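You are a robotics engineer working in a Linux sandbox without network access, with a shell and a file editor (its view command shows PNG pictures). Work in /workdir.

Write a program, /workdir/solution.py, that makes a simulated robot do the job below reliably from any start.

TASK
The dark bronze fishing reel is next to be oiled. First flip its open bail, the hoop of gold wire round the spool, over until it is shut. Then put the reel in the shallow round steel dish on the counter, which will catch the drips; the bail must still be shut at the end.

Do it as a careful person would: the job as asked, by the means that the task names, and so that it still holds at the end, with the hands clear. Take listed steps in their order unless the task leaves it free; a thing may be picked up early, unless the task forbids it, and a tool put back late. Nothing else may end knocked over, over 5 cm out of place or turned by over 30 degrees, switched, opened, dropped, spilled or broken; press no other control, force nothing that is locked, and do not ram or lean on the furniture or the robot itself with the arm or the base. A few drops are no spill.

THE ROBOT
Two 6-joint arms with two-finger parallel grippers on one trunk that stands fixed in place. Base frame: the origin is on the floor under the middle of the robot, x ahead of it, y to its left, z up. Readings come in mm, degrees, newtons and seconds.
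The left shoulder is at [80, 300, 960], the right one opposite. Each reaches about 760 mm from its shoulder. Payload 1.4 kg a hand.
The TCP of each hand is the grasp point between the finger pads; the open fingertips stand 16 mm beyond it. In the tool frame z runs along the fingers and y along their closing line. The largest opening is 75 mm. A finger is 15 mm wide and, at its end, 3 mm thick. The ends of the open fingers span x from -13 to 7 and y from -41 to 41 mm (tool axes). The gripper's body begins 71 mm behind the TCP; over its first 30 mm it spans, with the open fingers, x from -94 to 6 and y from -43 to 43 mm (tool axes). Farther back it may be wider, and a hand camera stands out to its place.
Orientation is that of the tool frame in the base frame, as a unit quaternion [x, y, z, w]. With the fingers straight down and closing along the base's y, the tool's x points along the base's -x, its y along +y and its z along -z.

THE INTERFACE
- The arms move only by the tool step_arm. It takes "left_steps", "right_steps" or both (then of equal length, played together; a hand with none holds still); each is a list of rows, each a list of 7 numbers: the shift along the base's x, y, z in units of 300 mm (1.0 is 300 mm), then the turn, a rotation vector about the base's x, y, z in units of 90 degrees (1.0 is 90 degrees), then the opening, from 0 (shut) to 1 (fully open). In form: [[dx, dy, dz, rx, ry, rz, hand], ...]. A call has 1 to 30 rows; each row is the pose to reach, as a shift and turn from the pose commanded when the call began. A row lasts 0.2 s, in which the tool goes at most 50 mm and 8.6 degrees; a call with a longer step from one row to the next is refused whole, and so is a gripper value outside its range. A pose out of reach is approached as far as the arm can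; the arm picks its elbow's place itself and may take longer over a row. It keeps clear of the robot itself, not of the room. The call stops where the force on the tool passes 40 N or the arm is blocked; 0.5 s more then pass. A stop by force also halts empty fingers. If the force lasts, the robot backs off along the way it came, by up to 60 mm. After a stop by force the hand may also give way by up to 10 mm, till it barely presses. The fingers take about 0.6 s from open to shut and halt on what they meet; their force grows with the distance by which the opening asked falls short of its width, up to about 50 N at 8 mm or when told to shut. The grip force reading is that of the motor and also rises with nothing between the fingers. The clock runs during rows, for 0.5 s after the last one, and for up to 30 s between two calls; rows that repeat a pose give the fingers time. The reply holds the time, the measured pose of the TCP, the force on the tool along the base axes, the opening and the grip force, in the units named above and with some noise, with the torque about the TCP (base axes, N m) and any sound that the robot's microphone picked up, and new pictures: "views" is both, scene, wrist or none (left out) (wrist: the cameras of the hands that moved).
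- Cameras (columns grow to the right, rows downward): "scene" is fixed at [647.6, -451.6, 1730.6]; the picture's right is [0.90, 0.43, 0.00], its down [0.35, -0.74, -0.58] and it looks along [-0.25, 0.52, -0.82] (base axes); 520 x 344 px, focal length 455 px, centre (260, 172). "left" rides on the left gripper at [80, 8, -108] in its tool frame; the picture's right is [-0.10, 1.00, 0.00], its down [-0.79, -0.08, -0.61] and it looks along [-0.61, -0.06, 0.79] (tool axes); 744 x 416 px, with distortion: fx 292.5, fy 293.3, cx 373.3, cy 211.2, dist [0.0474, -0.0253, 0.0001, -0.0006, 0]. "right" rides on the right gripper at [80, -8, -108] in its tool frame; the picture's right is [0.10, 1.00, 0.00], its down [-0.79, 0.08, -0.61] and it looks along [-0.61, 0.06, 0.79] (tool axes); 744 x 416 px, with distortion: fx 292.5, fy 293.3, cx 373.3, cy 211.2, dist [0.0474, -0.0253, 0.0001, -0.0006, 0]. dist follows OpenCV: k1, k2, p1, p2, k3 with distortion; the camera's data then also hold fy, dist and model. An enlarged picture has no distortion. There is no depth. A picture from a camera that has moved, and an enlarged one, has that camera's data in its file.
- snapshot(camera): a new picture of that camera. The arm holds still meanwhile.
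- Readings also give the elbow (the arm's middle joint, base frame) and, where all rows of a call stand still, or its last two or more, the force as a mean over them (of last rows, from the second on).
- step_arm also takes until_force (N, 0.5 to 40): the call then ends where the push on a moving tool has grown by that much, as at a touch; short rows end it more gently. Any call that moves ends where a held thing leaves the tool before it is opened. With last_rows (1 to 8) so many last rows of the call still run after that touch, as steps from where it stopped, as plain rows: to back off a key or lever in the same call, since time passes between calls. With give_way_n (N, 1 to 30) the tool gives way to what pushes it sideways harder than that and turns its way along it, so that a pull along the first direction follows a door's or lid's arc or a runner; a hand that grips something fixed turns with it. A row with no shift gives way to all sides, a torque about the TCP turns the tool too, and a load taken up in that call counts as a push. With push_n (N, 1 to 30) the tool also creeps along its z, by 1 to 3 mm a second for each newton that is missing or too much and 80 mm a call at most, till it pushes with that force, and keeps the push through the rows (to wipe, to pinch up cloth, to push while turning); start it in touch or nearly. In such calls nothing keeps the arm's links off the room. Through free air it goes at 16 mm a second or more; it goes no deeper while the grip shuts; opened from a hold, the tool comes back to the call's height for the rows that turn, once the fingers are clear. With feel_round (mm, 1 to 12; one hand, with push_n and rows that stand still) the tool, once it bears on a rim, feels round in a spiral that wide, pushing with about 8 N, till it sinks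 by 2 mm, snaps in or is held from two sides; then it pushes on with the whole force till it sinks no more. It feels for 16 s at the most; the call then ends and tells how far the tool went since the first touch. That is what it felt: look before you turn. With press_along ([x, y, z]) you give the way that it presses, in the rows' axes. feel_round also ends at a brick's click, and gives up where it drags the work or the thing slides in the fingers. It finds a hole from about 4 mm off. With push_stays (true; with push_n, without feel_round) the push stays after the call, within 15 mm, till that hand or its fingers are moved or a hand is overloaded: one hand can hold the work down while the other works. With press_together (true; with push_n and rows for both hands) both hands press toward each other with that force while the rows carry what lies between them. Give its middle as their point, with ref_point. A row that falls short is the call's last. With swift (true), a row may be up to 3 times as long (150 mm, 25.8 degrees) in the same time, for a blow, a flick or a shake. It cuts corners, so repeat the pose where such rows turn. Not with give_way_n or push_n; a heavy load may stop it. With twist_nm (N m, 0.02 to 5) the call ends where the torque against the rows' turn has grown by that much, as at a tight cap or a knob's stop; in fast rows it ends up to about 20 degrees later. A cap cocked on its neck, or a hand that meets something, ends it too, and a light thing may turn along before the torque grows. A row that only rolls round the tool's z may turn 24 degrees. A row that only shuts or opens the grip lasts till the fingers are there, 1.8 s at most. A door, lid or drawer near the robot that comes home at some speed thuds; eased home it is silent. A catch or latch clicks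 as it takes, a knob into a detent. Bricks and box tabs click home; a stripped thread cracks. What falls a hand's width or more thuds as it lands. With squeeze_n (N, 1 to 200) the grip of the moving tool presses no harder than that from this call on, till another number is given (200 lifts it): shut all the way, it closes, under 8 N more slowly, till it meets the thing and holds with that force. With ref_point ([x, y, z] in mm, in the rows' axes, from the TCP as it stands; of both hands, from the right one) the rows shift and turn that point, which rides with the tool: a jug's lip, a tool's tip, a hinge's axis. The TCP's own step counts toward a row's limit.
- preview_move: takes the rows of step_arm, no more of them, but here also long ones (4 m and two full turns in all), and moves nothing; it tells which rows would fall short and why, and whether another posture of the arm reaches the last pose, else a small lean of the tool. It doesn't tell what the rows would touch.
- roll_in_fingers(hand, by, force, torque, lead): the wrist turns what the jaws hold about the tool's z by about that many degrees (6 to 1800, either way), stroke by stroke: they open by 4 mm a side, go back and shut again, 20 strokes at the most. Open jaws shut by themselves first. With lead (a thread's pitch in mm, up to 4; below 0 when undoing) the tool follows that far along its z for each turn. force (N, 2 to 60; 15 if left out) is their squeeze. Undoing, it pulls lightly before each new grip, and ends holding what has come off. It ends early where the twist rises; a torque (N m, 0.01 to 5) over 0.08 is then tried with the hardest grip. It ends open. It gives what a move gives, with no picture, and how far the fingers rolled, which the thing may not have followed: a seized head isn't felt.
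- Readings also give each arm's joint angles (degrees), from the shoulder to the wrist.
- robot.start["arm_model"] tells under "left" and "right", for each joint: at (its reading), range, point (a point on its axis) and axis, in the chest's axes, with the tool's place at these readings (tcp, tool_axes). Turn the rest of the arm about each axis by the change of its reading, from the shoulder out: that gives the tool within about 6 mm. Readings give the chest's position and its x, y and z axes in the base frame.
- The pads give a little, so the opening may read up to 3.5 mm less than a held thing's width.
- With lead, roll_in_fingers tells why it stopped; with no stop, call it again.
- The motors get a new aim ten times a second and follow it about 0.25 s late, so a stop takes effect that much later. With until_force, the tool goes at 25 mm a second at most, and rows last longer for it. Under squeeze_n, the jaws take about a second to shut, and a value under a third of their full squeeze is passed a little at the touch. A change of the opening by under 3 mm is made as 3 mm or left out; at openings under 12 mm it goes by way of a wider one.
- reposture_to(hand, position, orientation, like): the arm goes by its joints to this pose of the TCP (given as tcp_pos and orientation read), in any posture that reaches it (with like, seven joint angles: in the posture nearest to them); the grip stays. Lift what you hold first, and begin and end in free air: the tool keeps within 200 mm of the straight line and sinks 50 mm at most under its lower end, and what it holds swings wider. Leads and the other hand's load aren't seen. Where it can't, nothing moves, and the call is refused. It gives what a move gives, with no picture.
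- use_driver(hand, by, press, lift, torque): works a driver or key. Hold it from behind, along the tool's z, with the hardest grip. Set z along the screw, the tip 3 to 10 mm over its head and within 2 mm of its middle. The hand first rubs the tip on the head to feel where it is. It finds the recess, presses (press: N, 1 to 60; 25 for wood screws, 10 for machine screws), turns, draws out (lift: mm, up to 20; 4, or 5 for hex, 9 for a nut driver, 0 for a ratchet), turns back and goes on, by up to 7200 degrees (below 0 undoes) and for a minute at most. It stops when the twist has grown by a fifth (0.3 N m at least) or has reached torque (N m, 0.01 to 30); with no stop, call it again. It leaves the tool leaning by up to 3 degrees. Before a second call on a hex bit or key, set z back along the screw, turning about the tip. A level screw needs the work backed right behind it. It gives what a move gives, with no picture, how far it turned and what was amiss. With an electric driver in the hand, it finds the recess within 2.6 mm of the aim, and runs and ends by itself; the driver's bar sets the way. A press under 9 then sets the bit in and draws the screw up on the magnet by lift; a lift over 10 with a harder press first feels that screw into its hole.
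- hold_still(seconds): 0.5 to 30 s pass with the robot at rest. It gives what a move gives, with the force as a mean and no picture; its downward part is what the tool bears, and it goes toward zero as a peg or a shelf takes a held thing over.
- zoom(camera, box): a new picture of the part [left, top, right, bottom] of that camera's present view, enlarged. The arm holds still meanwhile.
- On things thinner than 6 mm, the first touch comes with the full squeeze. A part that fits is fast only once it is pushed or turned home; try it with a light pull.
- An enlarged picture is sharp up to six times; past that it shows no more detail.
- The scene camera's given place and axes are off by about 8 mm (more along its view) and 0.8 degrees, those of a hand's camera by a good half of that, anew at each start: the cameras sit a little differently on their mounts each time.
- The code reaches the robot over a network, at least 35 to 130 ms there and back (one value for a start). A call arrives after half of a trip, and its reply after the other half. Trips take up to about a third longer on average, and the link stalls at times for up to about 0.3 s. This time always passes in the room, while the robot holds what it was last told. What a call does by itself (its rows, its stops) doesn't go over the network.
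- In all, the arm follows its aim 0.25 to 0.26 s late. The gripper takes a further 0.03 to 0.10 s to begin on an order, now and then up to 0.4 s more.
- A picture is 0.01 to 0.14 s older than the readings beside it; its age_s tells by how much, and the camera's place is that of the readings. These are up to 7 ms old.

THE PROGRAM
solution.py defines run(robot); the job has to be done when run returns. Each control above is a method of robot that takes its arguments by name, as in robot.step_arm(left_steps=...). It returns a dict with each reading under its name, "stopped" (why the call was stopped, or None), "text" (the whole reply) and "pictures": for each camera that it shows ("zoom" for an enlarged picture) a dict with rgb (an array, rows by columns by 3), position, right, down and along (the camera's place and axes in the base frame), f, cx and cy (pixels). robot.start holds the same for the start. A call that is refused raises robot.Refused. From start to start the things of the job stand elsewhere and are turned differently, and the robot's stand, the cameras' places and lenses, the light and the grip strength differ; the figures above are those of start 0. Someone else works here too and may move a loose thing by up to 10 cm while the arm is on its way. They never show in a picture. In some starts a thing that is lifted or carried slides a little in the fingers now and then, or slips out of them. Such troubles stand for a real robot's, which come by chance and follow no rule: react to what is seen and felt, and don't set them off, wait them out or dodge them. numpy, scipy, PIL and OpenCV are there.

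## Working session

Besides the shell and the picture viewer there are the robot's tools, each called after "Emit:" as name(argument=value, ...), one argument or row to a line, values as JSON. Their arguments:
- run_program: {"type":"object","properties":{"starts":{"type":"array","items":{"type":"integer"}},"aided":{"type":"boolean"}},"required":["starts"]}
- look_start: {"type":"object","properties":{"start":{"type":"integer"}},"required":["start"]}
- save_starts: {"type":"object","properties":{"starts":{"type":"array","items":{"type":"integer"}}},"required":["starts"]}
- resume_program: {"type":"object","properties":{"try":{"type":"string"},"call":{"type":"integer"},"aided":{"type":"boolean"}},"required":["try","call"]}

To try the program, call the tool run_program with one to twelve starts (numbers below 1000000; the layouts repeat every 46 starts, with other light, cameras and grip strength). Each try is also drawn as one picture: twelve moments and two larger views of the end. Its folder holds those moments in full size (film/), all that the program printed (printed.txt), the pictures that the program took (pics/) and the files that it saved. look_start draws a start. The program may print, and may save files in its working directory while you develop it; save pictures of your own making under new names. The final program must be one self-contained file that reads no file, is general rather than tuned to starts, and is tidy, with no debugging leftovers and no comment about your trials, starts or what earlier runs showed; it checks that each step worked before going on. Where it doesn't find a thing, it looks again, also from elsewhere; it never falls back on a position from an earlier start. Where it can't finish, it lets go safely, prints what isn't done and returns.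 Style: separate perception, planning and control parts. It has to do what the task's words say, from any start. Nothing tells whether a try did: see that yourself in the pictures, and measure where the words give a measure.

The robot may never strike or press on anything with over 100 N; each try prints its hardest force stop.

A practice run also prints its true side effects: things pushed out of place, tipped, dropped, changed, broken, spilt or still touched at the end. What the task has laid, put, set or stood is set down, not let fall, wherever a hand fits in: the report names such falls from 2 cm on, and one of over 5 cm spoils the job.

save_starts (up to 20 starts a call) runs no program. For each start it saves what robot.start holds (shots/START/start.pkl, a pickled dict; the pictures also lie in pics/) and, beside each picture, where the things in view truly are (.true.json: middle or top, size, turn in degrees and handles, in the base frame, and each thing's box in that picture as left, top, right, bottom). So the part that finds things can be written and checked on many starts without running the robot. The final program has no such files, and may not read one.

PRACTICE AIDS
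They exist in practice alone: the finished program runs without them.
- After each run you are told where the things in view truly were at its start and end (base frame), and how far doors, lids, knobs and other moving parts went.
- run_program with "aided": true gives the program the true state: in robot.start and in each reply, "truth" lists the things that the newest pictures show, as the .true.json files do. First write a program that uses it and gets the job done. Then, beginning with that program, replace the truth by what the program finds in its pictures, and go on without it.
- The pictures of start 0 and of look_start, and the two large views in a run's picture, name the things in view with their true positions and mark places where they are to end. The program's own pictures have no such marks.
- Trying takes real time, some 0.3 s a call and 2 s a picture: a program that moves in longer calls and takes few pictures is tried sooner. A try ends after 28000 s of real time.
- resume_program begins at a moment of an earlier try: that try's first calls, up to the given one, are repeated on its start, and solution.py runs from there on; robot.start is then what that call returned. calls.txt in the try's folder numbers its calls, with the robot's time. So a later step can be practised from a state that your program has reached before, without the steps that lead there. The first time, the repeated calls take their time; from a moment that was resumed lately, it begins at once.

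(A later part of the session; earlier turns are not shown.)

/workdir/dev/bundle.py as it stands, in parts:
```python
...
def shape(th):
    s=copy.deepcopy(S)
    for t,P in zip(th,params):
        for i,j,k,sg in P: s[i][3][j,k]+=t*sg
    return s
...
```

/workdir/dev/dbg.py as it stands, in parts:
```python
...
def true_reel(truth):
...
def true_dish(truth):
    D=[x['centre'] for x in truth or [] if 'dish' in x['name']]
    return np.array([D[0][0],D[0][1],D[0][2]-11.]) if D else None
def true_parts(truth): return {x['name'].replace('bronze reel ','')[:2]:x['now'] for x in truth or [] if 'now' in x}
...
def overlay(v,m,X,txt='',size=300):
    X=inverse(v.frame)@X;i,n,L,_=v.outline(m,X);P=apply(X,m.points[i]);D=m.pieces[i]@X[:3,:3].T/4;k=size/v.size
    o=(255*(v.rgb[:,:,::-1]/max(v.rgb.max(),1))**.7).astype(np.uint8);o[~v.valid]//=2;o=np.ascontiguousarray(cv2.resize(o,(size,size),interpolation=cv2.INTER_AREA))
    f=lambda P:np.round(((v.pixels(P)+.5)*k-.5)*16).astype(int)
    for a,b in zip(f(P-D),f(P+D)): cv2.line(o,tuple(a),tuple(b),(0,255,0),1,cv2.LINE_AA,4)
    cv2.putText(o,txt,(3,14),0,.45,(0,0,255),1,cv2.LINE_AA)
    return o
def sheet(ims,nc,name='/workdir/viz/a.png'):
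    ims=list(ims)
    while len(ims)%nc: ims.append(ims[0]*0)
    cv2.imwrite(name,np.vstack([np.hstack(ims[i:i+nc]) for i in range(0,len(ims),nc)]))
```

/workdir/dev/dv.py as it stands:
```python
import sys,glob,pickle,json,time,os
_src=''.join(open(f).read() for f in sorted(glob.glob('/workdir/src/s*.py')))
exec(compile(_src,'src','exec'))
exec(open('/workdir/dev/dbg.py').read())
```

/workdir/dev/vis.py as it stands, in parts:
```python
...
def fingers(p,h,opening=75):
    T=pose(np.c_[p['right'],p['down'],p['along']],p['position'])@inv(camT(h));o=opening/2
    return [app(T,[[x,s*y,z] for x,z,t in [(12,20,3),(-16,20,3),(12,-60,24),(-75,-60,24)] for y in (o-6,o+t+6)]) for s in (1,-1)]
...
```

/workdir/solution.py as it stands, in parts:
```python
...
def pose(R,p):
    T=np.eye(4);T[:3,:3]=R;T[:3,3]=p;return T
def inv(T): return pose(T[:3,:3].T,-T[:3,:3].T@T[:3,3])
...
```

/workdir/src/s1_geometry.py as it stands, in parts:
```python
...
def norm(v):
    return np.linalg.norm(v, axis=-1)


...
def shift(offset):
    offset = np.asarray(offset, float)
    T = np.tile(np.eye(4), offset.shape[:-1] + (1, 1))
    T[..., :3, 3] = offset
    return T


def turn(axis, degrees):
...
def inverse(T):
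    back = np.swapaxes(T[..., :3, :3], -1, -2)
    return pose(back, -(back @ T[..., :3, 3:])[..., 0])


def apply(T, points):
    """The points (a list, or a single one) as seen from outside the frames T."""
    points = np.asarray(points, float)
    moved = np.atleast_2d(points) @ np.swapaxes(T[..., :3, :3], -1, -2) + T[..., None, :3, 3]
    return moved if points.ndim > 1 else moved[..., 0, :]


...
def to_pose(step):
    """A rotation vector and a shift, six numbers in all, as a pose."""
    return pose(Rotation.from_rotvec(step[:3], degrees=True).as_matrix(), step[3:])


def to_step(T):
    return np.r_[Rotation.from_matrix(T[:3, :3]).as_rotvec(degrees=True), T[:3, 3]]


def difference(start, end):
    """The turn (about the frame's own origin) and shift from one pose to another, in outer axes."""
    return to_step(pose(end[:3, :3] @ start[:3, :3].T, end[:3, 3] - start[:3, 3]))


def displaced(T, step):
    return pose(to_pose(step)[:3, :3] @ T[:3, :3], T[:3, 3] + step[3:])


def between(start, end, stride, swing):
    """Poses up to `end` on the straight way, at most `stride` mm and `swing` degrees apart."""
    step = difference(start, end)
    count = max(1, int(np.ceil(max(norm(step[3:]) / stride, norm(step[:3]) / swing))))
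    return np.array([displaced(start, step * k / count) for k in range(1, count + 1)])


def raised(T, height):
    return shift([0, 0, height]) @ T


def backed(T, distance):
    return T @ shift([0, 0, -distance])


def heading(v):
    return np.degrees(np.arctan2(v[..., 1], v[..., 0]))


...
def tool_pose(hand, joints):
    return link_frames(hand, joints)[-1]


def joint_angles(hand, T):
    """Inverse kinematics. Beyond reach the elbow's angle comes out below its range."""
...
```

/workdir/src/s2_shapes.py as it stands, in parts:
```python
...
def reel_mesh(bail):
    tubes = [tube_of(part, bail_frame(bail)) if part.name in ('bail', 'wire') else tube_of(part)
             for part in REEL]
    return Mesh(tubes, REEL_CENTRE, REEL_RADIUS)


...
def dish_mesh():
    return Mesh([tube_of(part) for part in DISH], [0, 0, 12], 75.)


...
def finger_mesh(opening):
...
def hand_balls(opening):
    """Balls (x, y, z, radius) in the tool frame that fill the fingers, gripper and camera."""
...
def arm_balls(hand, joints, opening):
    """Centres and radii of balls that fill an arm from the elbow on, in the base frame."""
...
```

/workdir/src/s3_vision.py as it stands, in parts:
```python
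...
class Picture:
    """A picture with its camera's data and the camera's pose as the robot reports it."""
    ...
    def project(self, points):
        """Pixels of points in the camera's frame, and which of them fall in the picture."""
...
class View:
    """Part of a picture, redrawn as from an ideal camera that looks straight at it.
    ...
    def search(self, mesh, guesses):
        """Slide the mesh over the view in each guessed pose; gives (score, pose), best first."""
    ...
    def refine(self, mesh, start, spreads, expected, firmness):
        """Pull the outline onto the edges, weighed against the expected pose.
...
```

```bash
cd /workdir; cat > src/s4_belief.py <<'E'


# ======================================================================================
# Perception: what is believed about the robot's errors and the things
# ======================================================================================

# Mean and spread of each error of the readings, before anything has been seen.
ERRORS = {'scene': (np.zeros(6), [.9, .9, .9, 9, 9, 15])}
for _hand in HANDS:
    ERRORS[_hand, 'joints'] = (np.array([0, 1, -1.3, 1.8, 0, 0]), [1, .7, .7, 2, 2, 3])
    ERRORS[_hand, 'root'] = (np.zeros(3), [3, 2, 2])
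    ERRORS[_hand, 'mount'] = (np.zeros(6), [.35, .35, .35, 3, 3, 5.5])
PICTURE_NOISE = np.diag(np.square([.25, .25, .25, .5, .5, .5]))


class Belief:
    """A Kalman filter over the errors of joints and cameras and the poses of reel and dish.

    A thing's pose is its anchor displaced by six states. The anchor of a held reel is
    given in the frame of the tool that holds it.
    """

    def __init__(self):
        blocks = {**ERRORS, 'reel': (np.zeros(6), np.ones(6)), 'dish': (np.zeros(6), np.ones(6))}
        ends = np.cumsum([len(mean) for mean, _ in blocks.values()])
        self.slots = {name: slice(end - len(blocks[name][0]), end) for name, end in zip(blocks, ends)}
        self.state = np.concatenate([mean for mean, _ in blocks.values()])
        self.covariance = np.diag(np.concatenate([spread for _, spread in blocks.values()]) ** 2)
        self.anchors, self.holder, self.bail = {}, None, BAIL_OPEN
        self.joints, self.openings = {}, {}

    def part(self, name, state=None):
        return (self.state if state is None else state)[self.slots[name]]

    def tool(self, hand, joints=None, state=None):
        """Where the tool truly is when the joints read as given (or as they do now)."""
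        joints = self.joints[hand] if joints is None else joints
        return (shift(self.part((hand, 'root'), state))
                @ tool_pose(hand, joints + self.part((hand, 'joints'), state)))

    def readings_at(self, hand, T):
        """What the joints read when the tool truly is at T."""
        return joint_angles(hand, shift(-self.part((hand, 'root'))) @ T) - self.part((hand, 'joints'))

    def camera(self, picture, state=None):
        name = picture.camera
        if name == 'scene':
            return picture.reported @ to_pose(self.part('scene', state))
        return (self.tool(name, picture.joints, state) @ CAMERA_MOUNT[name]
                @ to_pose(self.part((name, 'mount'), state)))

    def place(self, name, state=None):
        placed = displaced(self.anchors[name], self.part(name, state))
        return self.tool(self.holder, None, state) @ placed if name == 'reel' and self.holder else placed

    def mesh(self, name):
        if name == 'reel':
            return reel_mesh(self.bail)
        return dish_mesh() if name == 'dish' else finger_mesh(round(self.openings[name]))

    def assume(self, name, T, spread, holder=None):
        """Start afresh with a thing at T, give or take a turn and a shift along the base's axes."""
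        covariance = np.diag(np.square(spread, dtype=float))
        if holder:
            into_tool = inverse(self.tool(holder))
            axes = np.kron(np.eye(2), into_tool[:3, :3])
            T, covariance = into_tool @ T, axes @ covariance @ axes.T
        if name == 'reel':
            self.holder = holder
        slot = self.slots[name]
        self.anchors[name], self.state[slot] = T, 0
        self.covariance[slot], self.covariance[:, slot] = 0, 0
        self.covariance[slot, slot] = covariance

    def doubt(self, name, spread):
        """Allow for a change of about this size in a block of the state."""
        slot = self.slots[name]
        self.covariance[slot, slot] += np.diag(np.square(spread, dtype=float))

    def in_camera(self, picture, name, state=None):
        """The pose of a thing, or of a hand's fingers, in the frame of a picture's camera."""
        if name in HANDS:
            return inverse(self.camera(picture, state)) @ self.tool(name, picture.joints, state)
        return inverse(self.camera(picture, state)) @ self.place(name, state)

    def linearise(self, picture, name, state):
        X = self.in_camera(picture, name, state)
        columns = [to_step(inverse(X) @ self.in_camera(picture, name, state + nudge)) / .01
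                   for nudge in np.eye(len(state)) * .01]
        jacobian = np.transpose(columns)
        return X, jacobian, jacobian @ self.covariance @ jacobian.T + PICTURE_NOISE

    def expect(self, picture, name):
        """A thing's expected pose in the camera, and the covariance of that in its own frame."""
        X, _, covariance = self.linearise(picture, name, self.state)
        return X, covariance

    def learn(self, picture, name, fit):
        state = self.state
        for _ in range(3):
            X, jacobian, before = self.linearise(picture, name, state)
            gain = self.covariance @ jacobian.T @ np.linalg.inv(before)
            state = self.state + gain @ (to_step(inverse(X) @ fit.pose) + jacobian @ (state - self.state))
        after = np.linalg.inv(np.linalg.inv(before) + fit.information)
        self.state, self.covariance = state, self.covariance - gain @ (before - after) @ gain.T
E
cat > src/s5_eyes.py <<'E'


# ======================================================================================
# Perception: looking
# ======================================================================================

WORK_AREA = ((380, 860), (-450, 451))
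ON_COUNTER = {'reel': (.6, .6, 12, 25, 25, 1), 'dish': (.3, .3, .1, 25, 25, .7)}
GOOD_FIT = {'reel': .42, 'dish': .3, **dict.fromkeys(HANDS, .7)}
LEAST_OUTLINE = 100.


def cube(centres, radii):
    corners = np.array(list(itertools.product((-.8, .8), repeat=3)))
    return centres[:, None] + np.reshape(radii, (-1, 1, 1)) * corners


class Eyes:
    """Takes pictures, and turns them into knowledge for the belief."""

    def __init__(self, robot, belief):
        self.robot, self.belief = robot, belief
        self.latest = {'scene': Picture('scene', robot.start['pictures']['scene'])}
        self.calibrated = set()

    def snapshot(self, camera):
        self.latest[camera] = Picture(camera, self.robot.snapshot(camera=camera)['pictures'][camera])
        return self.latest[camera]

    def close_up(self, camera, name, margin):
        """A picture of the thing that is as large as the camera can make it, if it is in view."""
        belief = self.belief
        whole = self.latest.get(camera) or self.snapshot(camera)
        if camera in HANDS:
            whole.joints = belief.joints[camera]
        cloud = cube(apply(belief.in_camera(whole, name), belief.mesh(name).corners[::7]), margin)
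        pixels, inside = whole.project(cloud.reshape(-1, 3))
        if inside.mean() < .2:
            return None
        limit = np.array(whole.rgb.shape[1::-1])
        low, high = np.maximum(pixels.min(0), 0), np.minimum(pixels.max(0), limit)
        if ((high - low) / limit).max() > .8:
            return self.snapshot(camera)
        reply = self.robot.zoom(camera=camera, box=[int(edge) for edge in (*low, *high)])
        return Picture(camera, reply['pictures']['zoom'])

    def in_the_way(self, picture, name):
        """Clouds of points, in the camera's frame, that may cover the thing in the picture."""
        belief, clouds = self.belief, []
        for hand in HANDS:
            if hand == picture.camera:
                tool = belief.tool(hand, picture.joints)
                clouds.append(apply(tool, list(itertools.product((-96, 10), (-66, 66), (-60, -100)))))
                if name != hand:
                    for _, corners in belief.mesh(hand).tubes:
                        clouds += [apply(tool, cube(piece, 3).reshape(-1, 3)) for piece in (corners[:24], corners[20:])]
            elif picture.camera == 'scene':
                joints = belief.joints[hand] + belief.part((hand, 'joints'))
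                centres, radii = arm_balls(hand, joints, round(belief.openings[hand]))
                clouds += list(cube(centres, radii + 3))
        if name == 'dish' and 'reel' in belief.anchors:
            clouds += [apply(belief.place('reel'), cube(corners, 3).reshape(-1, 3))
                       for part, corners in belief.mesh('reel').tubes if part != 'wire']
        camera = inverse(belief.camera(picture))
        farthest = norm(belief.in_camera(picture, name)[:3, 3]) + 60
        return [cloud for cloud in (apply(camera, cloud) for cloud in clouds) if norm(cloud).min() < farthest]

    def fit(self, picture, name):
        """Fit the thing to the picture, near where it is expected."""
        mesh, hidden = self.belief.mesh(name), self.in_the_way(picture, name)
        expected, covariance = self.belief.expect(picture, name)
        sight = aim(apply(expected, mesh.centre))[:3, :3]
        into_sight = sight.T @ expected[:3, :3]
        *across, depth = np.sqrt(np.diag(into_sight @ covariance[3:, 3:] @ into_sight.T))
        start = expected
        if max(across) > 2.5:
            variances, axes = np.linalg.eigh(covariance[:3, :3])
            steps = min(int(np.sqrt(variances[-1]) / 4), 18) if name == 'reel' else 0
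            guesses = [shift(sight[:, 2] * away) @ expected @ to_pose(np.r_[axes[:, -1] * 10 * step, 0, 0, 0])
                       for step in range(-steps, steps + 1)
                       for away in ((0, -1.2 * depth, 1.2 * depth) if depth > 5 else (0,))]
            view = View(picture, apply(expected, mesh.centre), mesh.radius + min(3 * max(across), 130), 2., hidden)
            start = view.search(mesh, guesses)[0][1]
        for scale, spreads in ((1., (3, 3, 2, 2, 1.5, 1.5)), (.5, (2.5, 2, 1.5, 1.2))):
            view = View(picture, apply(start, mesh.centre), mesh.radius, scale, hidden)
            fit = view.refine(mesh, start, spreads, expected, np.linalg.inv(covariance))
            start = fit.pose
        return fit, view

    def study(self, picture, name):
        """Learn from the picture if it shows the thing well; tells whether it did."""
        if picture is None:
            return False
        fit, _ = self.fit(picture, name)
        good = fit.quality > GOOD_FIT[name] and fit.seen > LEAST_OUTLINE
        if good:
            self.belief.learn(picture, name, fit)
        return good

    def look(self, camera, name, margin=15):
        if camera in HANDS and camera not in self.calibrated and self.belief.openings[camera] > 60:
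            if self.study(self.snapshot(camera), camera):
                self.calibrated.add(camera)
        return self.study(self.close_up(camera, name, margin), name)
E
cat > src/s6_plan.py <<'E'


# ======================================================================================
# Planning
# ======================================================================================

# What the planner knows: poses of reel and dish, the bail's angle, and each arm's joint offsets.
World = namedtuple('World', 'reel bail dish offsets')

PLAN_MIN = np.array([-100., -70, 30, -83, -83, -113])
PLAN_MAX = np.array([100., 100, 160, 83, 83, 113])
PARKED = {hand: np.array([25. * side, -25, 80, 70, 0, 0]) for hand, side in SIDE.items()}
GRASP_OPENING = 36
APPROACH = 60.
FAR = 60.


def strain(world, hand, joints):
    """Grows as the joints near their limits, and is infinite beyond them."""
    read = joints - world.offsets[hand]
    room = np.minimum(read - PLAN_MIN, PLAN_MAX - read)
    return np.where(room.min(-1) < 0, np.inf, (np.maximum(0, 1 - room / 20) ** 2).sum(-1))


@functools.lru_cache(None)
def reel_tree(bails, without=()):
    points = np.concatenate([reel_mesh(bail).points[~np.isin(reel_mesh(bail).names, without)] for bail in bails])
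    return cKDTree(points[np.unique(np.round(points / 2.5), axis=0, return_index=True)[1]])


def gap_to(tree, centres, radii, enough=FAR):
    distances = tree.query(centres, distance_upper_bound=enough + np.max(radii))[0]
    return np.minimum((distances - radii).min(-1), enough)


def gap_to_counter(centres, radii):
    return (centres[..., 2] - radii).min(-1) - COUNTER


def gap_to_dish(dish, centres, radii):
    local = centres - dish[:3, 3]
    outside = np.maximum(0, [norm(local[..., :2]) - DISH_RADIUS, local[..., 2] - DISH_HEIGHT])
    return (np.hypot(*outside) - radii).min(-1)


def arm_gap(world, hand, joints, opening):
    """How far the arm in these postures stays from the counter, the dish and the reel."""
    centres, radii = arm_balls(hand, joints, opening)
    gaps = [gap_to_counter(centres, radii), gap_to_dish(world.dish, centres, radii)]
    if world.reel is not None:
        gaps.append(gap_to(reel_tree((world.bail,)), apply(inverse(world.reel), centres), radii))
    return np.min(gaps, 0)


def hand_gap(tree, tools, opening, enough):
    balls = hand_balls(opening)
    return gap_to(tree, apply(tools, balls[:, :3]), balls[:, 3], enough)


def stem_grasp(along, around, lean, flipped):
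    """The tool's pose in the reel's frame when it holds the stem `along` mm from the rotor's axis."""
    sections = np.array(next(part.sections for part in REEL if part.name == 'stem'))
    middle = np.stack(np.broadcast_arrays(along, 0, np.interp(along, sections[:, 0], sections[:, 2])), -1)
    return (shift(middle) @ turn('y', -10) @ turn('x', around) @ turn('y', lean) @ turn('z', 180 * flipped)
            @ shift([7, 0, -2]))


def joint_line(start, end):
    return np.linspace(start, end, int(abs(end - start).max() / 2.5) + 2)


def route(world, hand, start, end, opening):
    """Postures along a free way between two postures, or None."""
    def is_free(way):
        gaps = arm_gap(world, hand, way, opening)
        travelled = np.r_[0, np.cumsum(norm(np.diff(tool_pose(hand, way)[:, :3, 3], axis=0)))]
        wanted = np.minimum(gaps[0] - 2 + travelled / 5, gaps[-1] - 2 + (travelled[-1] - travelled) / 5)
        return (gaps >= np.minimum(wanted, 30)).all()

    random = np.random.default_rng(0)
    vias = (start + end) / 2 + random.normal(0, 1, (400, 6)) * [8, 15, 20, 20, 15, 5] + [0, -20, 0, 0, 0, 0]
    vias = vias[np.isfinite(strain(world, hand, vias))]
    vias = vias[arm_gap(world, hand, vias, opening) > 40]
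    vias = vias[np.argsort(norm(vias - start) + norm(vias - end))][:40]
    overhead = [np.r_[q[0], PARKED[hand][1:4], q[4:]] for q in (start, end)]
    for stops in [[]] + [[via] for via in vias] + [overhead]:
        stops = [start, *stops, end]
        way = np.concatenate([joint_line(a, b) for a, b in zip(stops, stops[1:])])
        if is_free(way):
            return way
    return None


def share_in_view(tools, hand, points, opening):
    """The share of the points that the hand's camera sees past its own fingers."""
    local = apply(inverse(tools @ CAMERA_MOUNT[hand]), points)
    x, y = np.moveaxis(local[..., :2] / np.maximum(local[..., 2:], 1e-3), -1, 0)
    behind_fingers = (y > 0) & (abs(abs(x) - opening / 2 / 135 - .3 * y) < .05 + .35 * y)
    return ((abs(x) < 1.1) & (y > -.62) & (y < .4) & ~behind_fingers).mean(-1)


def viewpoints(world, hand, points, near, opening, distance=210., gap=35.):
    """Postures, best first, from which the hand's camera sees the points."""
    random = np.random.default_rng(0)
    joints = near + random.normal(0, 1, (6000, 6)) * random.uniform(.3, 2, (6000, 1)) * [10, 15, 25, 20, 20, 20]
    joints = joints[np.isfinite(strain(world, hand, joints))]
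    tools = tool_pose(hand, joints)
    away = norm(apply(tools, CAMERA_MOUNT[hand][:3, 3]) - points.mean(0))
    cost = (6 * (1 - share_in_view(tools, hand, points, opening)) + abs(away - distance) / 60
            + norm(joints - near) / 60 + strain(world, hand, joints))
    joints = joints[np.argsort(cost)[:300]]
    return joints[arm_gap(world, hand, joints, opening) > gap]
E
cat > src/s7_control.py <<'E'


# ======================================================================================
# Control
# ======================================================================================

FAST, SLOW = (36, 7), (8, 3)
MOST_ROWS = 30


class Arms:
    """Moves the tools to true poses, allowing for the errors that the belief has found."""

    def __init__(self, robot, belief):
        self.robot, self.belief = robot, belief
        self.grips = {hand: min(1., robot.start[hand + '_opening'] / FULL_OPENING) for hand in HANDS}
        self.note(robot.start)

    def note(self, reply):
        self.reply = reply
        for hand in HANDS:
            rotation = Rotation.from_quat(reply[hand + '_orientation']).as_matrix()
            self.belief.joints[hand] = joint_angles(hand, pose(rotation, reply[hand + '_tcp_pos']))
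            self.belief.openings[hand] = reply[hand + '_opening']

    def posture(self, hand):
        return joint_angles(hand, self.belief.tool(hand))

    def send(self, hand, steps, **options):
        """Play steps (a turn and a shift from the present pose); tells whether all were played."""
        rows = [[*map(float, step[3:] / 300), *map(float, step[:3] / 90), self.grips[hand]] for step in steps]
        self.note(self.robot.step_arm(**{hand + '_steps': rows}, **options))
        return not self.reply['stopped'] and 'out of reach' not in self.reply['text']

    def follow(self, hand, way, pace, **options):
        """Move the tool through true poses; tells whether it got through."""
        rows = [tool_pose(hand, self.belief.joints[hand])]
        targets = tool_pose(hand, self.belief.readings_at(hand, np.asarray(way)))
        for target, following in zip(targets, [*targets[1:], None]):
            if following is None or len(between(rows[-1], following, *pace)) > 1:
                rows += list(between(rows[-1], target, *pace))
        return all(self.send(hand, [difference(rows[first], row) for row in rows[first + 1:][:MOST_ROWS]], **options)
                   for first in range(0, len(rows) - 1, MOST_ROWS))

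    def settle(self, hand, target, tolerance=1.2):
        """Make up for the joints' lag until the tool stands at the target."""
        for _ in range(3):
            miss = difference(self.belief.tool(hand), target)
            if norm(miss[3:]) < tolerance and norm(miss[:3]) < tolerance:
                break
            if not self.follow(hand, [target], SLOW):
                return False
        return True

    def set_grip(self, hand, opening, **options):
        self.grips[hand] = float(np.clip(opening / FULL_OPENING, 0, 1))
        self.send(hand, np.zeros((2, 6)), **options)

    def rest(self, seconds=.5):
        self.note(self.robot.hold_still(seconds=seconds))
E
cat > dev/x0.py <<'E'

class Spy:
    def __init__(s,r): s.r=r;s.start=r.start;s.Refused=r.Refused;s.truth=r.start.get('truth');s.n=0
    def __getattr__(s,k):
        f=getattr(s.r,k)
        def g(*a,**kw):
            o=f(*a,**kw);s.n+=1
            if o.get('pictures') and o.get('truth'): s.truth=o['truth']
            if o.get('stopped'): print('STOP',s.n,o['stopped'])
            for l in o['text'].split('\n'):
                if 'out of reach' in l or 'sound' in l or 'heard' in l: print('  !',s.n,l[:150])
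            return o
        return g
IMS=[];LOG=[]
_fit=Eyes.fit
def _fit2(self,picture,name):
    import copy
    b=copy.deepcopy(self.belief);fit,v=_fit(self,picture,name);LOG.append((picture.camera,picture.data,name,b,self.robot.truth))
    IMS.append(overlay(v,self.belief.mesh(name),fit.pose,f'{len(IMS)} {picture.camera} {name} {fit.quality:.2f} {fit.seen:.0f}'));return fit,v
Eyes.fit=_fit2
def dump():
    for k in range(0,len(IMS),20): sheet(IMS[k:k+20],5,f'fits{k//20}.png')
    pickle.dump([(a,b,c,d.__dict__,e) for a,b,c,d,e in LOG],open('log.pkl','wb'))
class X:
    def __init__(s,robot):
        s.r=Spy(robot);s.b=Belief();s.a=Arms(s.r,s.b);s.e=Eyes(s.r,s.b)
        s.b.assume('reel',true_reel(s.r.truth),(.5,.5,1,1,1,1));s.b.assume('dish',shift(true_dish(s.r.truth)),(.3,.3,.1,1,1,.7))
        for h in HANDS:
            T=s.b.tool(h);up=shift([-30,0,max(0,1000-T[2,3])])@T
            s.a.follow(h,[up],FAST);s.a.follow(h,tool_pose(h,joint_line(s.a.posture(h),PARKED[h])),FAST)
    def w(s,reel=True): return World(s.b.place('reel') if reel else None,s.b.bail,s.b.place('dish'),{h:s.b.part((h,'joints')) for h in HANDS})
    def go(s,h,q,op):
        way=route(s.w(),h,s.a.posture(h),q,op);s.a.grips[h]=op/75;return s.a.follow(h,tool_pose(h,way),FAST)
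    def view(s,h,name,q):
        pts=apply(s.b.place(name),s.b.mesh(name).corners[::20])
        s.go(h,viewpoints(s.w(),h,pts,q,75)[0],75);s.a.rest();return s.e.look(h,name)
    def truth(s):
        s.r.snapshot(camera='scene');return true_reel(s.r.truth),true_parts(s.r.truth)
E
cat > dev/x1.py <<'E'
def run(robot):
  try:
    x=X(robot);h='left';b,a,e=x.b,x.a,x.e
    x.e.look('scene','reel');x.e.look('scene','dish')
    tree=reel_tree((118,))
    for around in (180,135,90,225):
        Q=b.place('reel');w=x.w()
        al,le,fl=[v.ravel() for v in np.meshgrid([52,58,64,70],np.arange(-45,46,15),[0,1])]
        G=stem_grasp(al,around,le,fl);q=joint_angles(h,Q@G);q2=joint_angles(h,backed(Q@G,60))
        c=strain(w,h,q)+strain(w,h,q2)+abs(le)/100+al/50+np.where(np.minimum(hand_gap(tree,G,36,20),arm_gap(w,h,q,36))>4,0,np.inf)
        i=c.argmin()
        if not np.isfinite(c[i]): print('none',around);continue
        print('grasp',around,al[i],le[i],fl[i],q[i]);G=G[i]
        print(x.view(h,'reel',q2[i]))
        x.go(h,joint_angles(h,backed(b.place('reel')@G,60)),36);a.settle(h,backed(b.place('reel')@G,60));a.rest();e.look(h,'reel')
        Q=b.place('reel');T=Q@G;a.follow(h,[T],SLOW);a.settle(h,T);Q0,p=x.truth();print(' est',difference(Q0,Q),'tool',difference(T,b.tool(h)))
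        a.set_grip(h,0);a.rest();Q1,p=x.truth();print(' shut',b.openings[h],difference(Q0,Q1),p)
        b.assume('reel',Q,(3,3,3,2,2,2),h);G0=inverse(b.tool(h))@Q1
        a.follow(h,[raised(T,40)],SLOW);a.rest(1);Q2,p=x.truth();print(' lift',b.openings[h],difference(b.tool(h)@G0,Q2),p,a.reply[h+'_force'])
        e.look(h,'reel');print(' held est',difference(Q2,b.place('reel')))
        a.rest(5);Q3,p=x.truth();print(' wait',difference(Q2,Q3),p)
        T=raised(Q,1)@inverse(inverse(b.tool(h))@b.place('reel'));a.follow(h,[T],SLOW);a.settle(h,T);Q4,p=x.truth()
        a.set_grip(h,36);a.follow(h,[backed(T,60)],SLOW);Q5,p=x.truth();print(' down',difference(Q,Q4),difference(Q,Q5),p)
        b.assume('reel',Q,(.6,.6,5,4,4,1))
  finally: dump()
E
cat > dev/mk.sh <<'E'
#!/bin/bash
cd /workdir; cat src/s[1-7]*.py dev/dbg.py dev/x0.py dev/$1.py > solution.py; python3 -m py_compile solution.py
E
chmod +x dev/mk.sh; dev/mk.sh x1; python3 -c "
exec(open('/workdir/dev/dv.py').read())
for a in (0,45,90,135,180,225,270): print(a,(RESTING@stem_grasp(58,a,0,0))[:3,2].round(2).tolist())"
```

```text
0 [0.6, -0.17, 0.78]
45 [0.95, -0.28, 0.12]
90 [0.75, -0.22, -0.62]
135 [0.11, -0.04, -0.99]
180 [-0.6, 0.17, -0.78]
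225 [-0.95, 0.28, -0.12]
270 [-0.75, 0.22, 0.62]
```

Emit:
run_program(
  starts=[41],
  aided=true,
)

```text
start 41: the program ran to its end; ended at 46 s after 35 calls; force stops 0; side effects: none; picture: runs/010_start41/film.png
truly, at the start (base frame, mm): bronze reel bail middle [527.0, 173.0, 987.0], turned to 118.0 degrees (shut 0.0, open 118.0); bronze reel middle [464.0, 211.0, 949.0], turned -166.0 degrees; parts dish middle [505.0, -103.0, 911.0], turned -103.0 degrees; bronze reel rotor middle [486.0, 178.0, 960.0], turned to -1.8 degrees (shut 0.0, open 360.0); bronze reel spool middle [500.0, 186.0, 980.0], turned -166.0 degrees; bronze reel drag knob middle [516.0, 195.0, 1002.0], turned -166.0 degrees; bronze reel crank middle [509.0, 182.0, 917.0], turned to -0.3 degrees (shut 0.0, open 360.0); bronze reel grip middle [562.0, 195.0, 917.0], turned to 1.9 degrees (shut 0.0, open 360.0)
truly, at the end (base frame, mm): bronze reel bail middle [533.0, 187.0, 987.0], turned to 118.0 degrees (shut 0.0, open 118.0); bronze reel middle [467.0, 219.0, 949.0], turned -161.0 degrees; parts dish middle [505.0, -103.0, 911.0], turned -103.0 degrees; bronze reel rotor middle [492.0, 188.0, 960.0], turned to -0.3 degrees (shut 0.0, open 360.0); bronze reel spool middle [505.0, 197.0, 980.0], turned -161.0 degrees; bronze reel anti-reverse switch middle [487.0, 156.0, 944.0], turned to -22.0 degrees (shut -22.0, open 22.0); bronze reel drag knob middle [520.0, 208.0, 1002.0], turned -161.0 degrees; bronze reel crank middle [514.0, 194.0, 917.0], turned to -0.1 degrees (shut 0.0, open 360.0); bronze reel grip middle [566.0, 212.0, 917.0], turned to 99.9 degrees (shut 0.0, open 360.0); small silver reel middle [744.0, 264.0, 938.0], turned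 -103.0 degrees; small silver reel rotor middle [773.0, 268.0, 946.0], turned to -0.0 degrees (shut 0.0, open 360.0); small silver reel spool middle [772.0, 281.0, 962.0], turned -103.0 degrees; small silver reel crank middle [778.0, 285.0, 913.0], turned to -0.0 degrees (shut 0.0, open 360.0); small silver reel bail middle [791.0, 293.0, 959.0], turned to -0.0 degrees (shut 0.0, open 118.0); torn tissue scrap middle [782.0, 121.0, 906.0], its own corners [[754.0, 108.0, 902.0], [789.0, 95.0, 900.0], [798.0, 126.0, 902.0], [779.0, 148.0, 900.0]], 64% lying open; small silver reel drag knob middle [807.0, 185.0, 906.0], turned -90.0 degrees
truly, parts that move: bronze reel bail turns from 0 (shut) to 118 (open) degrees: 118 at the start, 118 to 118 on the way, 118 at the end; bronze reel rotor turns from 0 (shut) to 360 (open) degrees: -1.8 at the start, -3.7 to -0.3 on the way, -0.3 at the end; bronze reel crank turns from 0 (shut) to 360 (open) degrees: -0.3 at the start, -0.7 to -0.1 on the way, -0.1 at the end; bronze reel grip turns from 0 (shut) to 360 (open) degrees: 1.9 at the start, 1.7 to 99.9 on the way, 99.9 at the end; bronze reel anti-reverse switch turns from -22 (shut) to 22 (open) degrees: -22 at the start, -22 to -22 on the way, -22 at the end; small silver reel crank turns from 0 (shut) to 360 (open) degrees: -0 at the start, -0 to -0 on the way, -0 at the end; small silver reel grip turns from 0 (shut) to 360 (open) degrees: 0 at the start, 0 to 0 on the way, 0 at the end; small silver reel rotor turns from 0 (shut) to 360 (open) degrees: -0 at the start, -0 to -0 on the way, -0 at the end
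none 180
none 135
grasp 90 70 0 0 [-25.9   3.1 132.8  -0.5 -29.9  62.7]
True
 est [ 0.   0.3 -0.3  0.7 -0.8  0.3] tool [-0.1  0.3  0.1  0.2 -0.6  0.2]
 shut 16.8 [ 0.2  0.2 -0.9  0.   0.   0. ] {'ba': 118.0, 'ro': -2.7, 'cr': -0.5, 'an': -22.0, 'gr': 1.7, 'sm': 0.0}
 lift 16.8 [ 16.1   2.8   2.8   4.7  -1.3 -24. ] {'ba': 118.0, 'ro': -3.5, 'cr': -0.7, 'an': -22.0, 'gr': 85.7, 'sm': 0.0} [-0.9, 0.1, -3.2]
 held est [-16.2  -2.8  -2.2  -4.    0.5  24.2]
 wait [0. 0. 0. 0. 0. 0.] {'ba': 118.0, 'ro': -3.6, 'cr': -0.7, 'an': -22.0, 'gr': 85.8, 'sm': 0.0}
 down [ 4.1  0.8  3.   8.3  4.8 -0.3] [-0.  -0.2  5.6  5.3 10.8 -0.3] {'ba': 118.0, 'ro': -0.3, 'an': -22.0, 'cr': -0.1, 'gr': 99.9, 'sm': 0.0}
none 225
```

View /workdir/runs/010_start41/fits0.png

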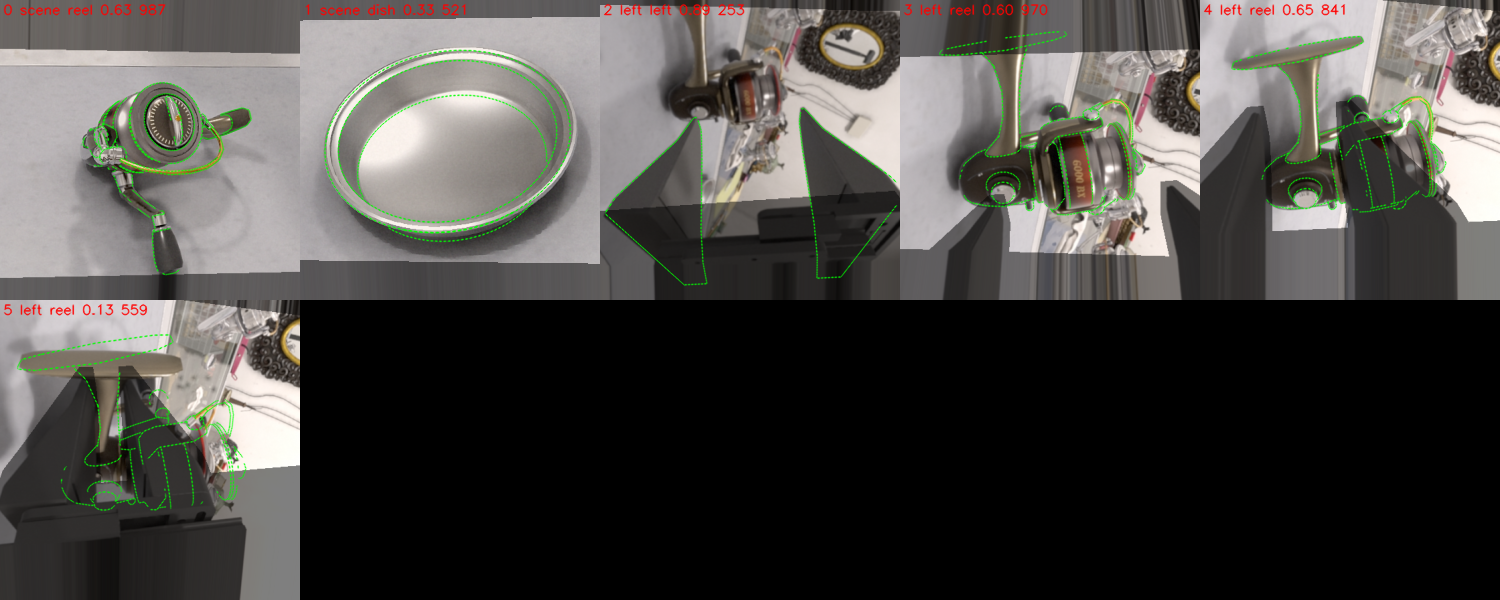

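```bash
cd /workdir; cat runs/010_start41/calls.txt | cut -c1-90 | tail -22; ls runs/010_start41/pics | grep png | tr '\n' ' '; python3 -c "
import cv2,glob
print([cv2.imread(f).shape[:2] for f in sorted(glob.glob('runs/010_start41/pics/*zoom.png'))])"
```

```text
14 20.9 s hold_still
15 21.0 s zoom
16 23.9 s step_arm
17 24.8 s step_arm
18 24.9 s snapshot
19 26.2 s step_arm
20 27.3 s hold_still
21 27.4 s snapshot
22 29.2 s step_arm
23 30.8 s hold_still
24 31.0 s snapshot
25 31.1 s zoom
26 37.4 s hold_still
27 37.5 s snapshot
28 39.0 s step_arm
29 40.0 s step_arm
30 41.0 s step_arm
31 41.9 s step_arm
32 42.0 s snapshot
33 43.2 s step_arm
34 45.4 s step_arm
35 45.5 s snapshot
000_left.png 000_right.png 000_scene.png 006_zoom.png 007_zoom.png 011_left.png 012_zoom.png 018_zoom.png 022_scene.png 025_scene.png 028_scene.png 029_zoom.png 032_scene.png 037_scene.png 040_scene.png [(344, 520), (344, 520), (417, 744), (417, 744), (417, 744)]
```

```bash
cd /workdir; cat >> src/s6_plan.py <<'E'


def spool_grasp(along, around, lean, flipped):
    middle = np.stack(np.broadcast_arrays(0, 0, along), -1)
    return (shift(middle) @ turn('y', -90) @ turn('x', around) @ turn('y', lean) @ turn('z', 180 * flipped)
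            @ shift([7, 0, -2]))
E
cat > dev/t2.py <<'E'
exec(open('/workdir/dev/dv.py').read())
def table(fn,alongs,op,bail,leans):
    tree=reel_tree((bail,));B=hand_balls(op)
    for ar in range(0,360,15):
        s=''
        for fl in (0,1):
            for le in leans:
                G=fn(np.array(alongs),ar,le,fl)
                g=np.min([hand_gap(tree,backed(G,d),op,10) for d in (0,15,30,50)],0);c=gap_to_counter(apply(RESTING@G,B[:,:3]),B[:,3])
                ok=(g>3.5)&(c>5)
                if ok.any():
                    z=-(RESTING@G[0])[:3,2];s+=f' {le}{"f" if fl else ""}:{min(np.array(alongs)[ok])}({heading(z):.0f}/{np.degrees(np.arcsin(z[2])):.0f})'
        if s: print(ar,s)
print('stem');table(stem_grasp,list(range(34,80,4)),30,0,range(-60,61,20))
for b in (0,118): print('spool',b);table(spool_grasp,[-5,2,9,16,23],75,b,range(-60,61,20))
E
python3 dev/t2.py
```

```text
stem
75  -40:54(121/18) -20:54(142/22) 0:58(164/23) 0f:54(164/23) 20f:54(-175/22) 40f:62(-154/18)
90  -40:54(117/28) -20:58(139/36) 0:66(164/38) 0f:54(164/38) 20f:58(-171/36) 40f:70(-149/29)
105  -40:54(109/38) -20:62(132/49) 0:74(163/53) 0f:58(163/53) 20f:66(-165/49)
120  -40:62(97/45) 0f:66(163/68)
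165  -40f:50(49/44) -20f:54(27/59) 0f:70(-16/67)
180  -40:70(37/37) -40f:50(37/37) -20f:54(14/47) 0f:74(-16/52)
195  -20f:54(8/34) 0f:74(-16/37)
spool 0
135  -20:-5(-128/50) 0:-5(-141/33)
150  0:9(-125/26)
spool 118
0  -60:9(37/37)
15  -20f:9(79/17)
135  -20:-5(-128/50) 0:-5(-141/33) 0f:-5(-141/33)
150  -20:-5(-112/42) 0:9(-125/26)
165  -40:16(-79/46) -20:-5(-98/33) 0f:16(-112/17)
180  -40:23(-70/37) -20:16(-86/23)
195  -40:23(-61/28)
210  -60:23(-36/35)
345  -60:16(31/31)
```

```bash
cd /workdir; cat > dev/x1.py <<'E'
def run(robot):
  try:
    x=X(robot);b,a,e=x.b,x.a,x.e
    tree=reel_tree((118,))
    S,P=stem_grasp,spool_grasp
    for fn,args in [(S,(54,75,0,1)),(S,(54,75,-30,0)),(S,(54,90,0,1)),(S,(54,90,-40,0)),(S,(58,105,0,1)),(S,(54,105,-40,0)),(S,(66,120,0,1)),(S,(50,165,-40,1)),(S,(54,180,-20,1)),(S,(50,180,-40,1)),(S,(54,195,-20,1)),(P,(12,150,0,0)),(P,(12,150,-20,0)),(P,(-4,135,-20,0)),(P,(16,165,-40,0))]:
        Q=b.place('reel');w=x.w();G=fn(*args);op=30 if fn is S else 75
        c={h:strain(w,h,joint_angles(h,np.array([Q@G,backed(Q@G,60),raised(Q@G,40)]))).sum() for h in HANDS};h=min(c,key=c.get)
        if not np.isfinite(c[h]) or arm_gap(w,h,joint_angles(h,Q@G),op)<2: continue
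        o=[k for k in HANDS if k!=h][0]
        if abs(a.posture(o)-PARKED[o]).max()>15: x.go(o,PARKED[o],75)
        ok=x.view(h,'reel',joint_angles(h,backed(Q@G,60)))
        x.go(h,joint_angles(h,backed(b.place('reel')@G,60)),op);a.settle(h,backed(b.place('reel')@G,60));a.rest();e.look(h,'reel')
        Q=b.place('reel');T=Q@G;a.follow(h,[T],SLOW);a.settle(h,T);Q0,p=x.truth()
        if Q0 is None: Q0=Q
        a.set_grip(h,0);a.rest();G0=inverse(b.tool(h))@Q0;f0=np.array(a.reply[h+'_force'])
        a.follow(h,[raised(T,45)],SLOW);a.rest(1);Q2,p=x.truth()
        if Q2 is None: Q2=b.tool(h)@G0
        print(fn.__name__[:5],args,h,ok,b.openings[h],a.reply[h+'_gripper_force'],'in tool',difference(G0,inverse(b.tool(h))@Q2),p.get('ro'),p.get('gr'),(np.array(a.reply[h+'_force'])-f0)[2].round(1))
        a.follow(h,[raised(T,1)],SLOW);a.settle(h,raised(T,1))
        a.set_grip(h,op);a.follow(h,[backed(T,60)],SLOW);Q5,p=x.truth()
        b.assume('reel',Q if Q5 is None else Q5,(.6,.6,5,4,4,1))
  finally: dump()
E
dev/mk.sh x1; python3 - <<'E'
import re
s=open('/workdir/src/s5_eyes.py').read()
s=s.replace("""        if ((high - low) / limit).max() > .8:
            return self.snapshot(camera)
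        reply = self.robot.zoom(camera=camera, box=[int(edge) for edge in (*low, *high)])
""","""        share = max(((high - low) / limit).max(), 1 / 6)
        if share > .8:
            return self.snapshot(camera)
        low = np.clip((low + high - share * limit) / 2, 0, limit * (1 - share))
        reply = self.robot.zoom(camera=camera, box=[int(edge) for edge in (*low, *(low + share * limit))])
""")
open('/workdir/src/s5_eyes.py','w').write(s)
E
dev/mk.sh x1
```

```text
(no output)
```

Emit:
run_program(
  starts=[12,11],
  aided=true,
)

```text
start 12: the program ran to its end; ended at 124 s after 107 calls; force stops 0; side effects: none; picture: runs/011_start12/film.png
truly, at the start (base frame, mm): bronze reel bail middle [653.0, 120.0, 987.0], turned to 118.0 degrees (shut 0.0, open 118.0); bronze reel middle [590.0, 157.0, 949.0], turned -166.0 degrees; parts dish middle [517.0, -227.0, 911.0], turned -140.0 degrees; bronze reel rotor middle [612.0, 124.0, 960.0], turned to -1.8 degrees (shut 0.0, open 360.0); bronze reel spool middle [626.0, 132.0, 980.0], turned -166.0 degrees; bronze reel drag knob middle [642.0, 142.0, 1002.0], turned -166.0 degrees; bronze reel anti-reverse switch middle [604.0, 93.0, 944.0], turned to -22.0 degrees (shut -22.0, open 22.0); bronze reel crank middle [634.0, 128.0, 917.0], turned to -0.3 degrees (shut 0.0, open 360.0); bronze reel grip middle [687.0, 142.0, 917.0], turned to 1.9 degrees (shut 0.0, open 360.0)
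truly, at the end (base frame, mm): bronze reel bail middle [688.0, 57.0, 939.0], turned to 98.4 degrees (shut 0.0, open 118.0); bronze reel middle [621.0, 96.0, 970.0], turned -119.0 degrees; parts dish middle [517.0, -227.0, 911.0], turned -140.0 degrees; bronze reel crank middle [646.0, 124.0, 921.0], turned to 2.1 degrees (shut 0.0, open 360.0); bronze reel rotor middle [642.0, 80.0, 940.0], turned to 10.7 degrees (shut 0.0, open 360.0); bronze reel grip middle [696.0, 147.0, 918.0], turned to 198.9 degrees (shut 0.0, open 360.0); bronze reel spool middle [663.0, 71.0, 951.0], turned -119.0 degrees; bronze reel drag knob middle [687.0, 61.0, 963.0], turned -119.0 degrees; small silver reel middle [744.0, 214.0, 938.0], turned -103.0 degrees; small silver reel spool middle [772.0, 231.0, 962.0], turned -103.0 degrees; small silver reel rotor middle [773.0, 218.0, 946.0], turned to -0.0 degrees (shut 0.0, open 360.0); small silver reel bail middle [791.0, 243.0, 959.0], turned to -0.0 degrees (shut 0.0, open 118.0); torn tissue scrap middle [782.0, 71.0, 906.0], its own corners [[754.0, 58.0, 902.0], [789.0, 45.0, 900.0], [798.0, 76.0, 902.0], [779.0, 98.0, 900.0]], 64% lying open; small silver reel drag knob middle [807.0, 135.0, 906.0], turned -90.0 degrees; medium silver reel drag knob middle [823.0, -31.0, 990.0], turned -129.0 degrees; medium silver reel spool middle [816.0, -46.0, 970.0], turned -129.0 degrees
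truly, parts that move: bronze reel bail turns from 0 (shut) to 118 (open) degrees: 118 at the start, 98.4 to 118 on the way, 98.4 at the end; bronze reel rotor turns from 0 (shut) to 360 (open) degrees: -1.8 at the start, -3.1 to 11.4 on the way, 10.7 at the end; bronze reel anti-reverse switch turns from -22 (shut) to 22 (open) degrees: -22 at the start, -22 to -21.9 on the way, -21.9 at the end; bronze reel crank turns from 0 (shut) to 360 (open) degrees: -0.3 at the start, -0.6 to 2.2 on the way, 2.1 at the end; bronze reel grip turns from 0 (shut) to 360 (open) degrees: 1.9 at the start, 1.9 to 199.1 on the way, 198.9 at the end; small silver reel rotor turns from 0 (shut) to 360 (open) degrees: -0 at the start, -0 to -0 on the way, -0 at the end; small silver reel bail turns from 0 (shut) to 118 (open) degrees: -0 at the start, -0 to -0 on the way, -0 at the end; small silver reel crank turns from 0 (shut) to 360 (open) degrees: -0 at the start, -0 to -0 on the way, -0 at the end
stem_ (54, 75, 0, 1) left True 12.3 60.0 in tool [-1.4 -0.  -0.4 -0.5  1.   1.3] 0.5 33.2 -4.9
stem_ (54, 75, -30, 0) left True 11.7 60.5 in tool [ 0.7  0.1 -0.1 -0.3 -1.7  0.8] -0.9 58.7 -6.9
stem_ (54, 90, -40, 0) left True 13.0 60.3 in tool [-0.1 13.4  2.6 10.  -1.3 14.4] -0.6 150.0 -5.0
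stem_ (54, 105, -40, 0) left True 11.9 59.9 in tool [ 0.   0.6  0.2  0.7 -1.4  1.3] 11.3 192.8 -5.6

start 11: the program ran to its end; ended at 183 s after 154 calls; force stops 0; side effects: none; picture: runs/011_start11/film.png
truly, at the start (base frame, mm): bronze reel bail middle [526.0, 68.0, 987.0], turned to 118.0 degrees (shut 0.0, open 118.0); bronze reel middle [496.0, 2.0, 949.0], turned -69.0 degrees; parts dish middle [453.0, -157.0, 911.0], turned 43.0 degrees; bronze reel grip middle [500.0, 100.0, 917.0], turned to 1.9 degrees (shut 0.0, open 360.0); bronze reel drag knob middle [505.0, 55.0, 1002.0], turned -69.0 degrees; bronze reel spool middle [517.0, 40.0, 980.0], turned -69.0 degrees; bronze reel crank middle [520.0, 49.0, 917.0], turned to -0.3 degrees (shut 0.0, open 360.0); bronze reel rotor middle [526.0, 27.0, 960.0], turned to -1.7 degrees (shut 0.0, open 360.0)
truly, at the end (base frame, mm): bronze reel bail middle [505.0, 42.0, 999.0], turned to 118.0 degrees (shut 0.0, open 118.0); bronze reel middle [470.0, -14.0, 949.0], turned -67.0 degrees; parts dish middle [453.0, -157.0, 911.0], turned 43.0 degrees; bronze reel spool middle [489.0, 25.0, 980.0], turned -67.0 degrees; bronze reel drag knob middle [477.0, 39.0, 1003.0], turned -67.0 degrees; bronze reel rotor middle [499.0, 12.0, 960.0], turned to 40.1 degrees (shut 0.0, open 360.0); bronze reel crank middle [494.0, 35.0, 917.0], turned to 7.7 degrees (shut 0.0, open 360.0); bronze reel grip middle [476.0, 87.0, 917.0], turned to 238.0 degrees (shut 0.0, open 360.0); small silver reel middle [744.0, 114.0, 938.0], turned -103.0 degrees; small silver reel rotor middle [773.0, 118.0, 946.0], turned to -0.0 degrees (shut 0.0, open 360.0); torn tissue scrap middle [782.0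, -29.0, 906.0], its own corners [[754.0, -42.0, 902.0], [789.0, -55.0, 900.0], [798.0, -24.0, 902.0], [779.0, -2.0, 900.0]], 64% lying open; small silver reel spool middle [772.0, 131.0, 962.0], turned -103.0 degrees; crumpled tissue middle [715.0, -222.0, 912.0], its own corners [[736.0, -151.0, 911.0], [781.0, -171.0, 914.0], [689.0, -288.0, 900.0], [669.0, -294.0, 910.0]], 20% lying open; long tray middle [708.0, -28.0, 720.0], turned -91.0 degrees; small silver reel drag knob middle [807.0, 35.0, 906.0], turned -90.0 degrees; long tray middle [708.0, 70.0, 720.0], turned -90.0 degrees
truly, parts that move: bronze reel bail turns from 0 (shut) to 118 (open) degrees: 118 at the start, 118 to 118 on the way, 118 at the end; bronze reel grip turns from 0 (shut) to 360 (open) degrees: 1.9 at the start, 1.9 to 248.2 on the way, 238 at the end; bronze reel crank turns from 0 (shut) to 360 (open) degrees: -0.3 at the start, -0.3 to 8.1 on the way, 7.7 at the end; bronze reel rotor turns from 0 (shut) to 360 (open) degrees: -1.7 at the start, -1.7 to 42.4 on the way, 40.1 at the end; small silver reel rotor turns from 0 (shut) to 360 (open) degrees: -0 at the start, -0 to -0 on the way, -0 at the end; small silver reel crank turns from 0 (shut) to 360 (open) degrees: -0 at the start, -0 to -0 on the way, -0 at the end; small silver reel bail turns from 0 (shut) to 118 (open) degrees: -0 at the start, -0 to -0 on the way, -0 at the end; medium silver reel rotor turns from 0 (shut) to 360 (open) degrees: -0 at the start, -0 to -0 on the way, -0 at the end
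stem_ (54, 90, -40, 0) right True 12.4 53.4 in tool [-0.9 -0.5 -1.   1.2 -0.2  1.4] 6.0 69.1 -7.7
stem_ (54, 105, -40, 0) right True 12.4 53.0 in tool [ 1.3 18.7 -0.1 14.9 -0.5 19.2] 12.1 196.5 -4.0
stem_ (50, 165, -40, 1) left True 13.6 52.9 in tool [ 4.1 -6.5  9.7 -1.  11.5  6.9] 18.6 174.1 -4.8
stem_ (54, 180, -20, 1) left True 10.2 52.9 in tool [-0.3 -0.5  0.8 -0.8 -0.2  2.6] 17.5 161.9 -8.1
stem_ (50, 180, -40, 1) left False 12.1 52.9 in tool [-0.8 -1.9  1.1 -2.6  1.9  3.9] 25.7 191.6 -7.2
stem_ (54, 195, -20, 1) left False 10.8 53.0 in tool [-7.7 -0.3  0.9 -2.1  0.1  0.6] 42.3 248.2 -6.5
```

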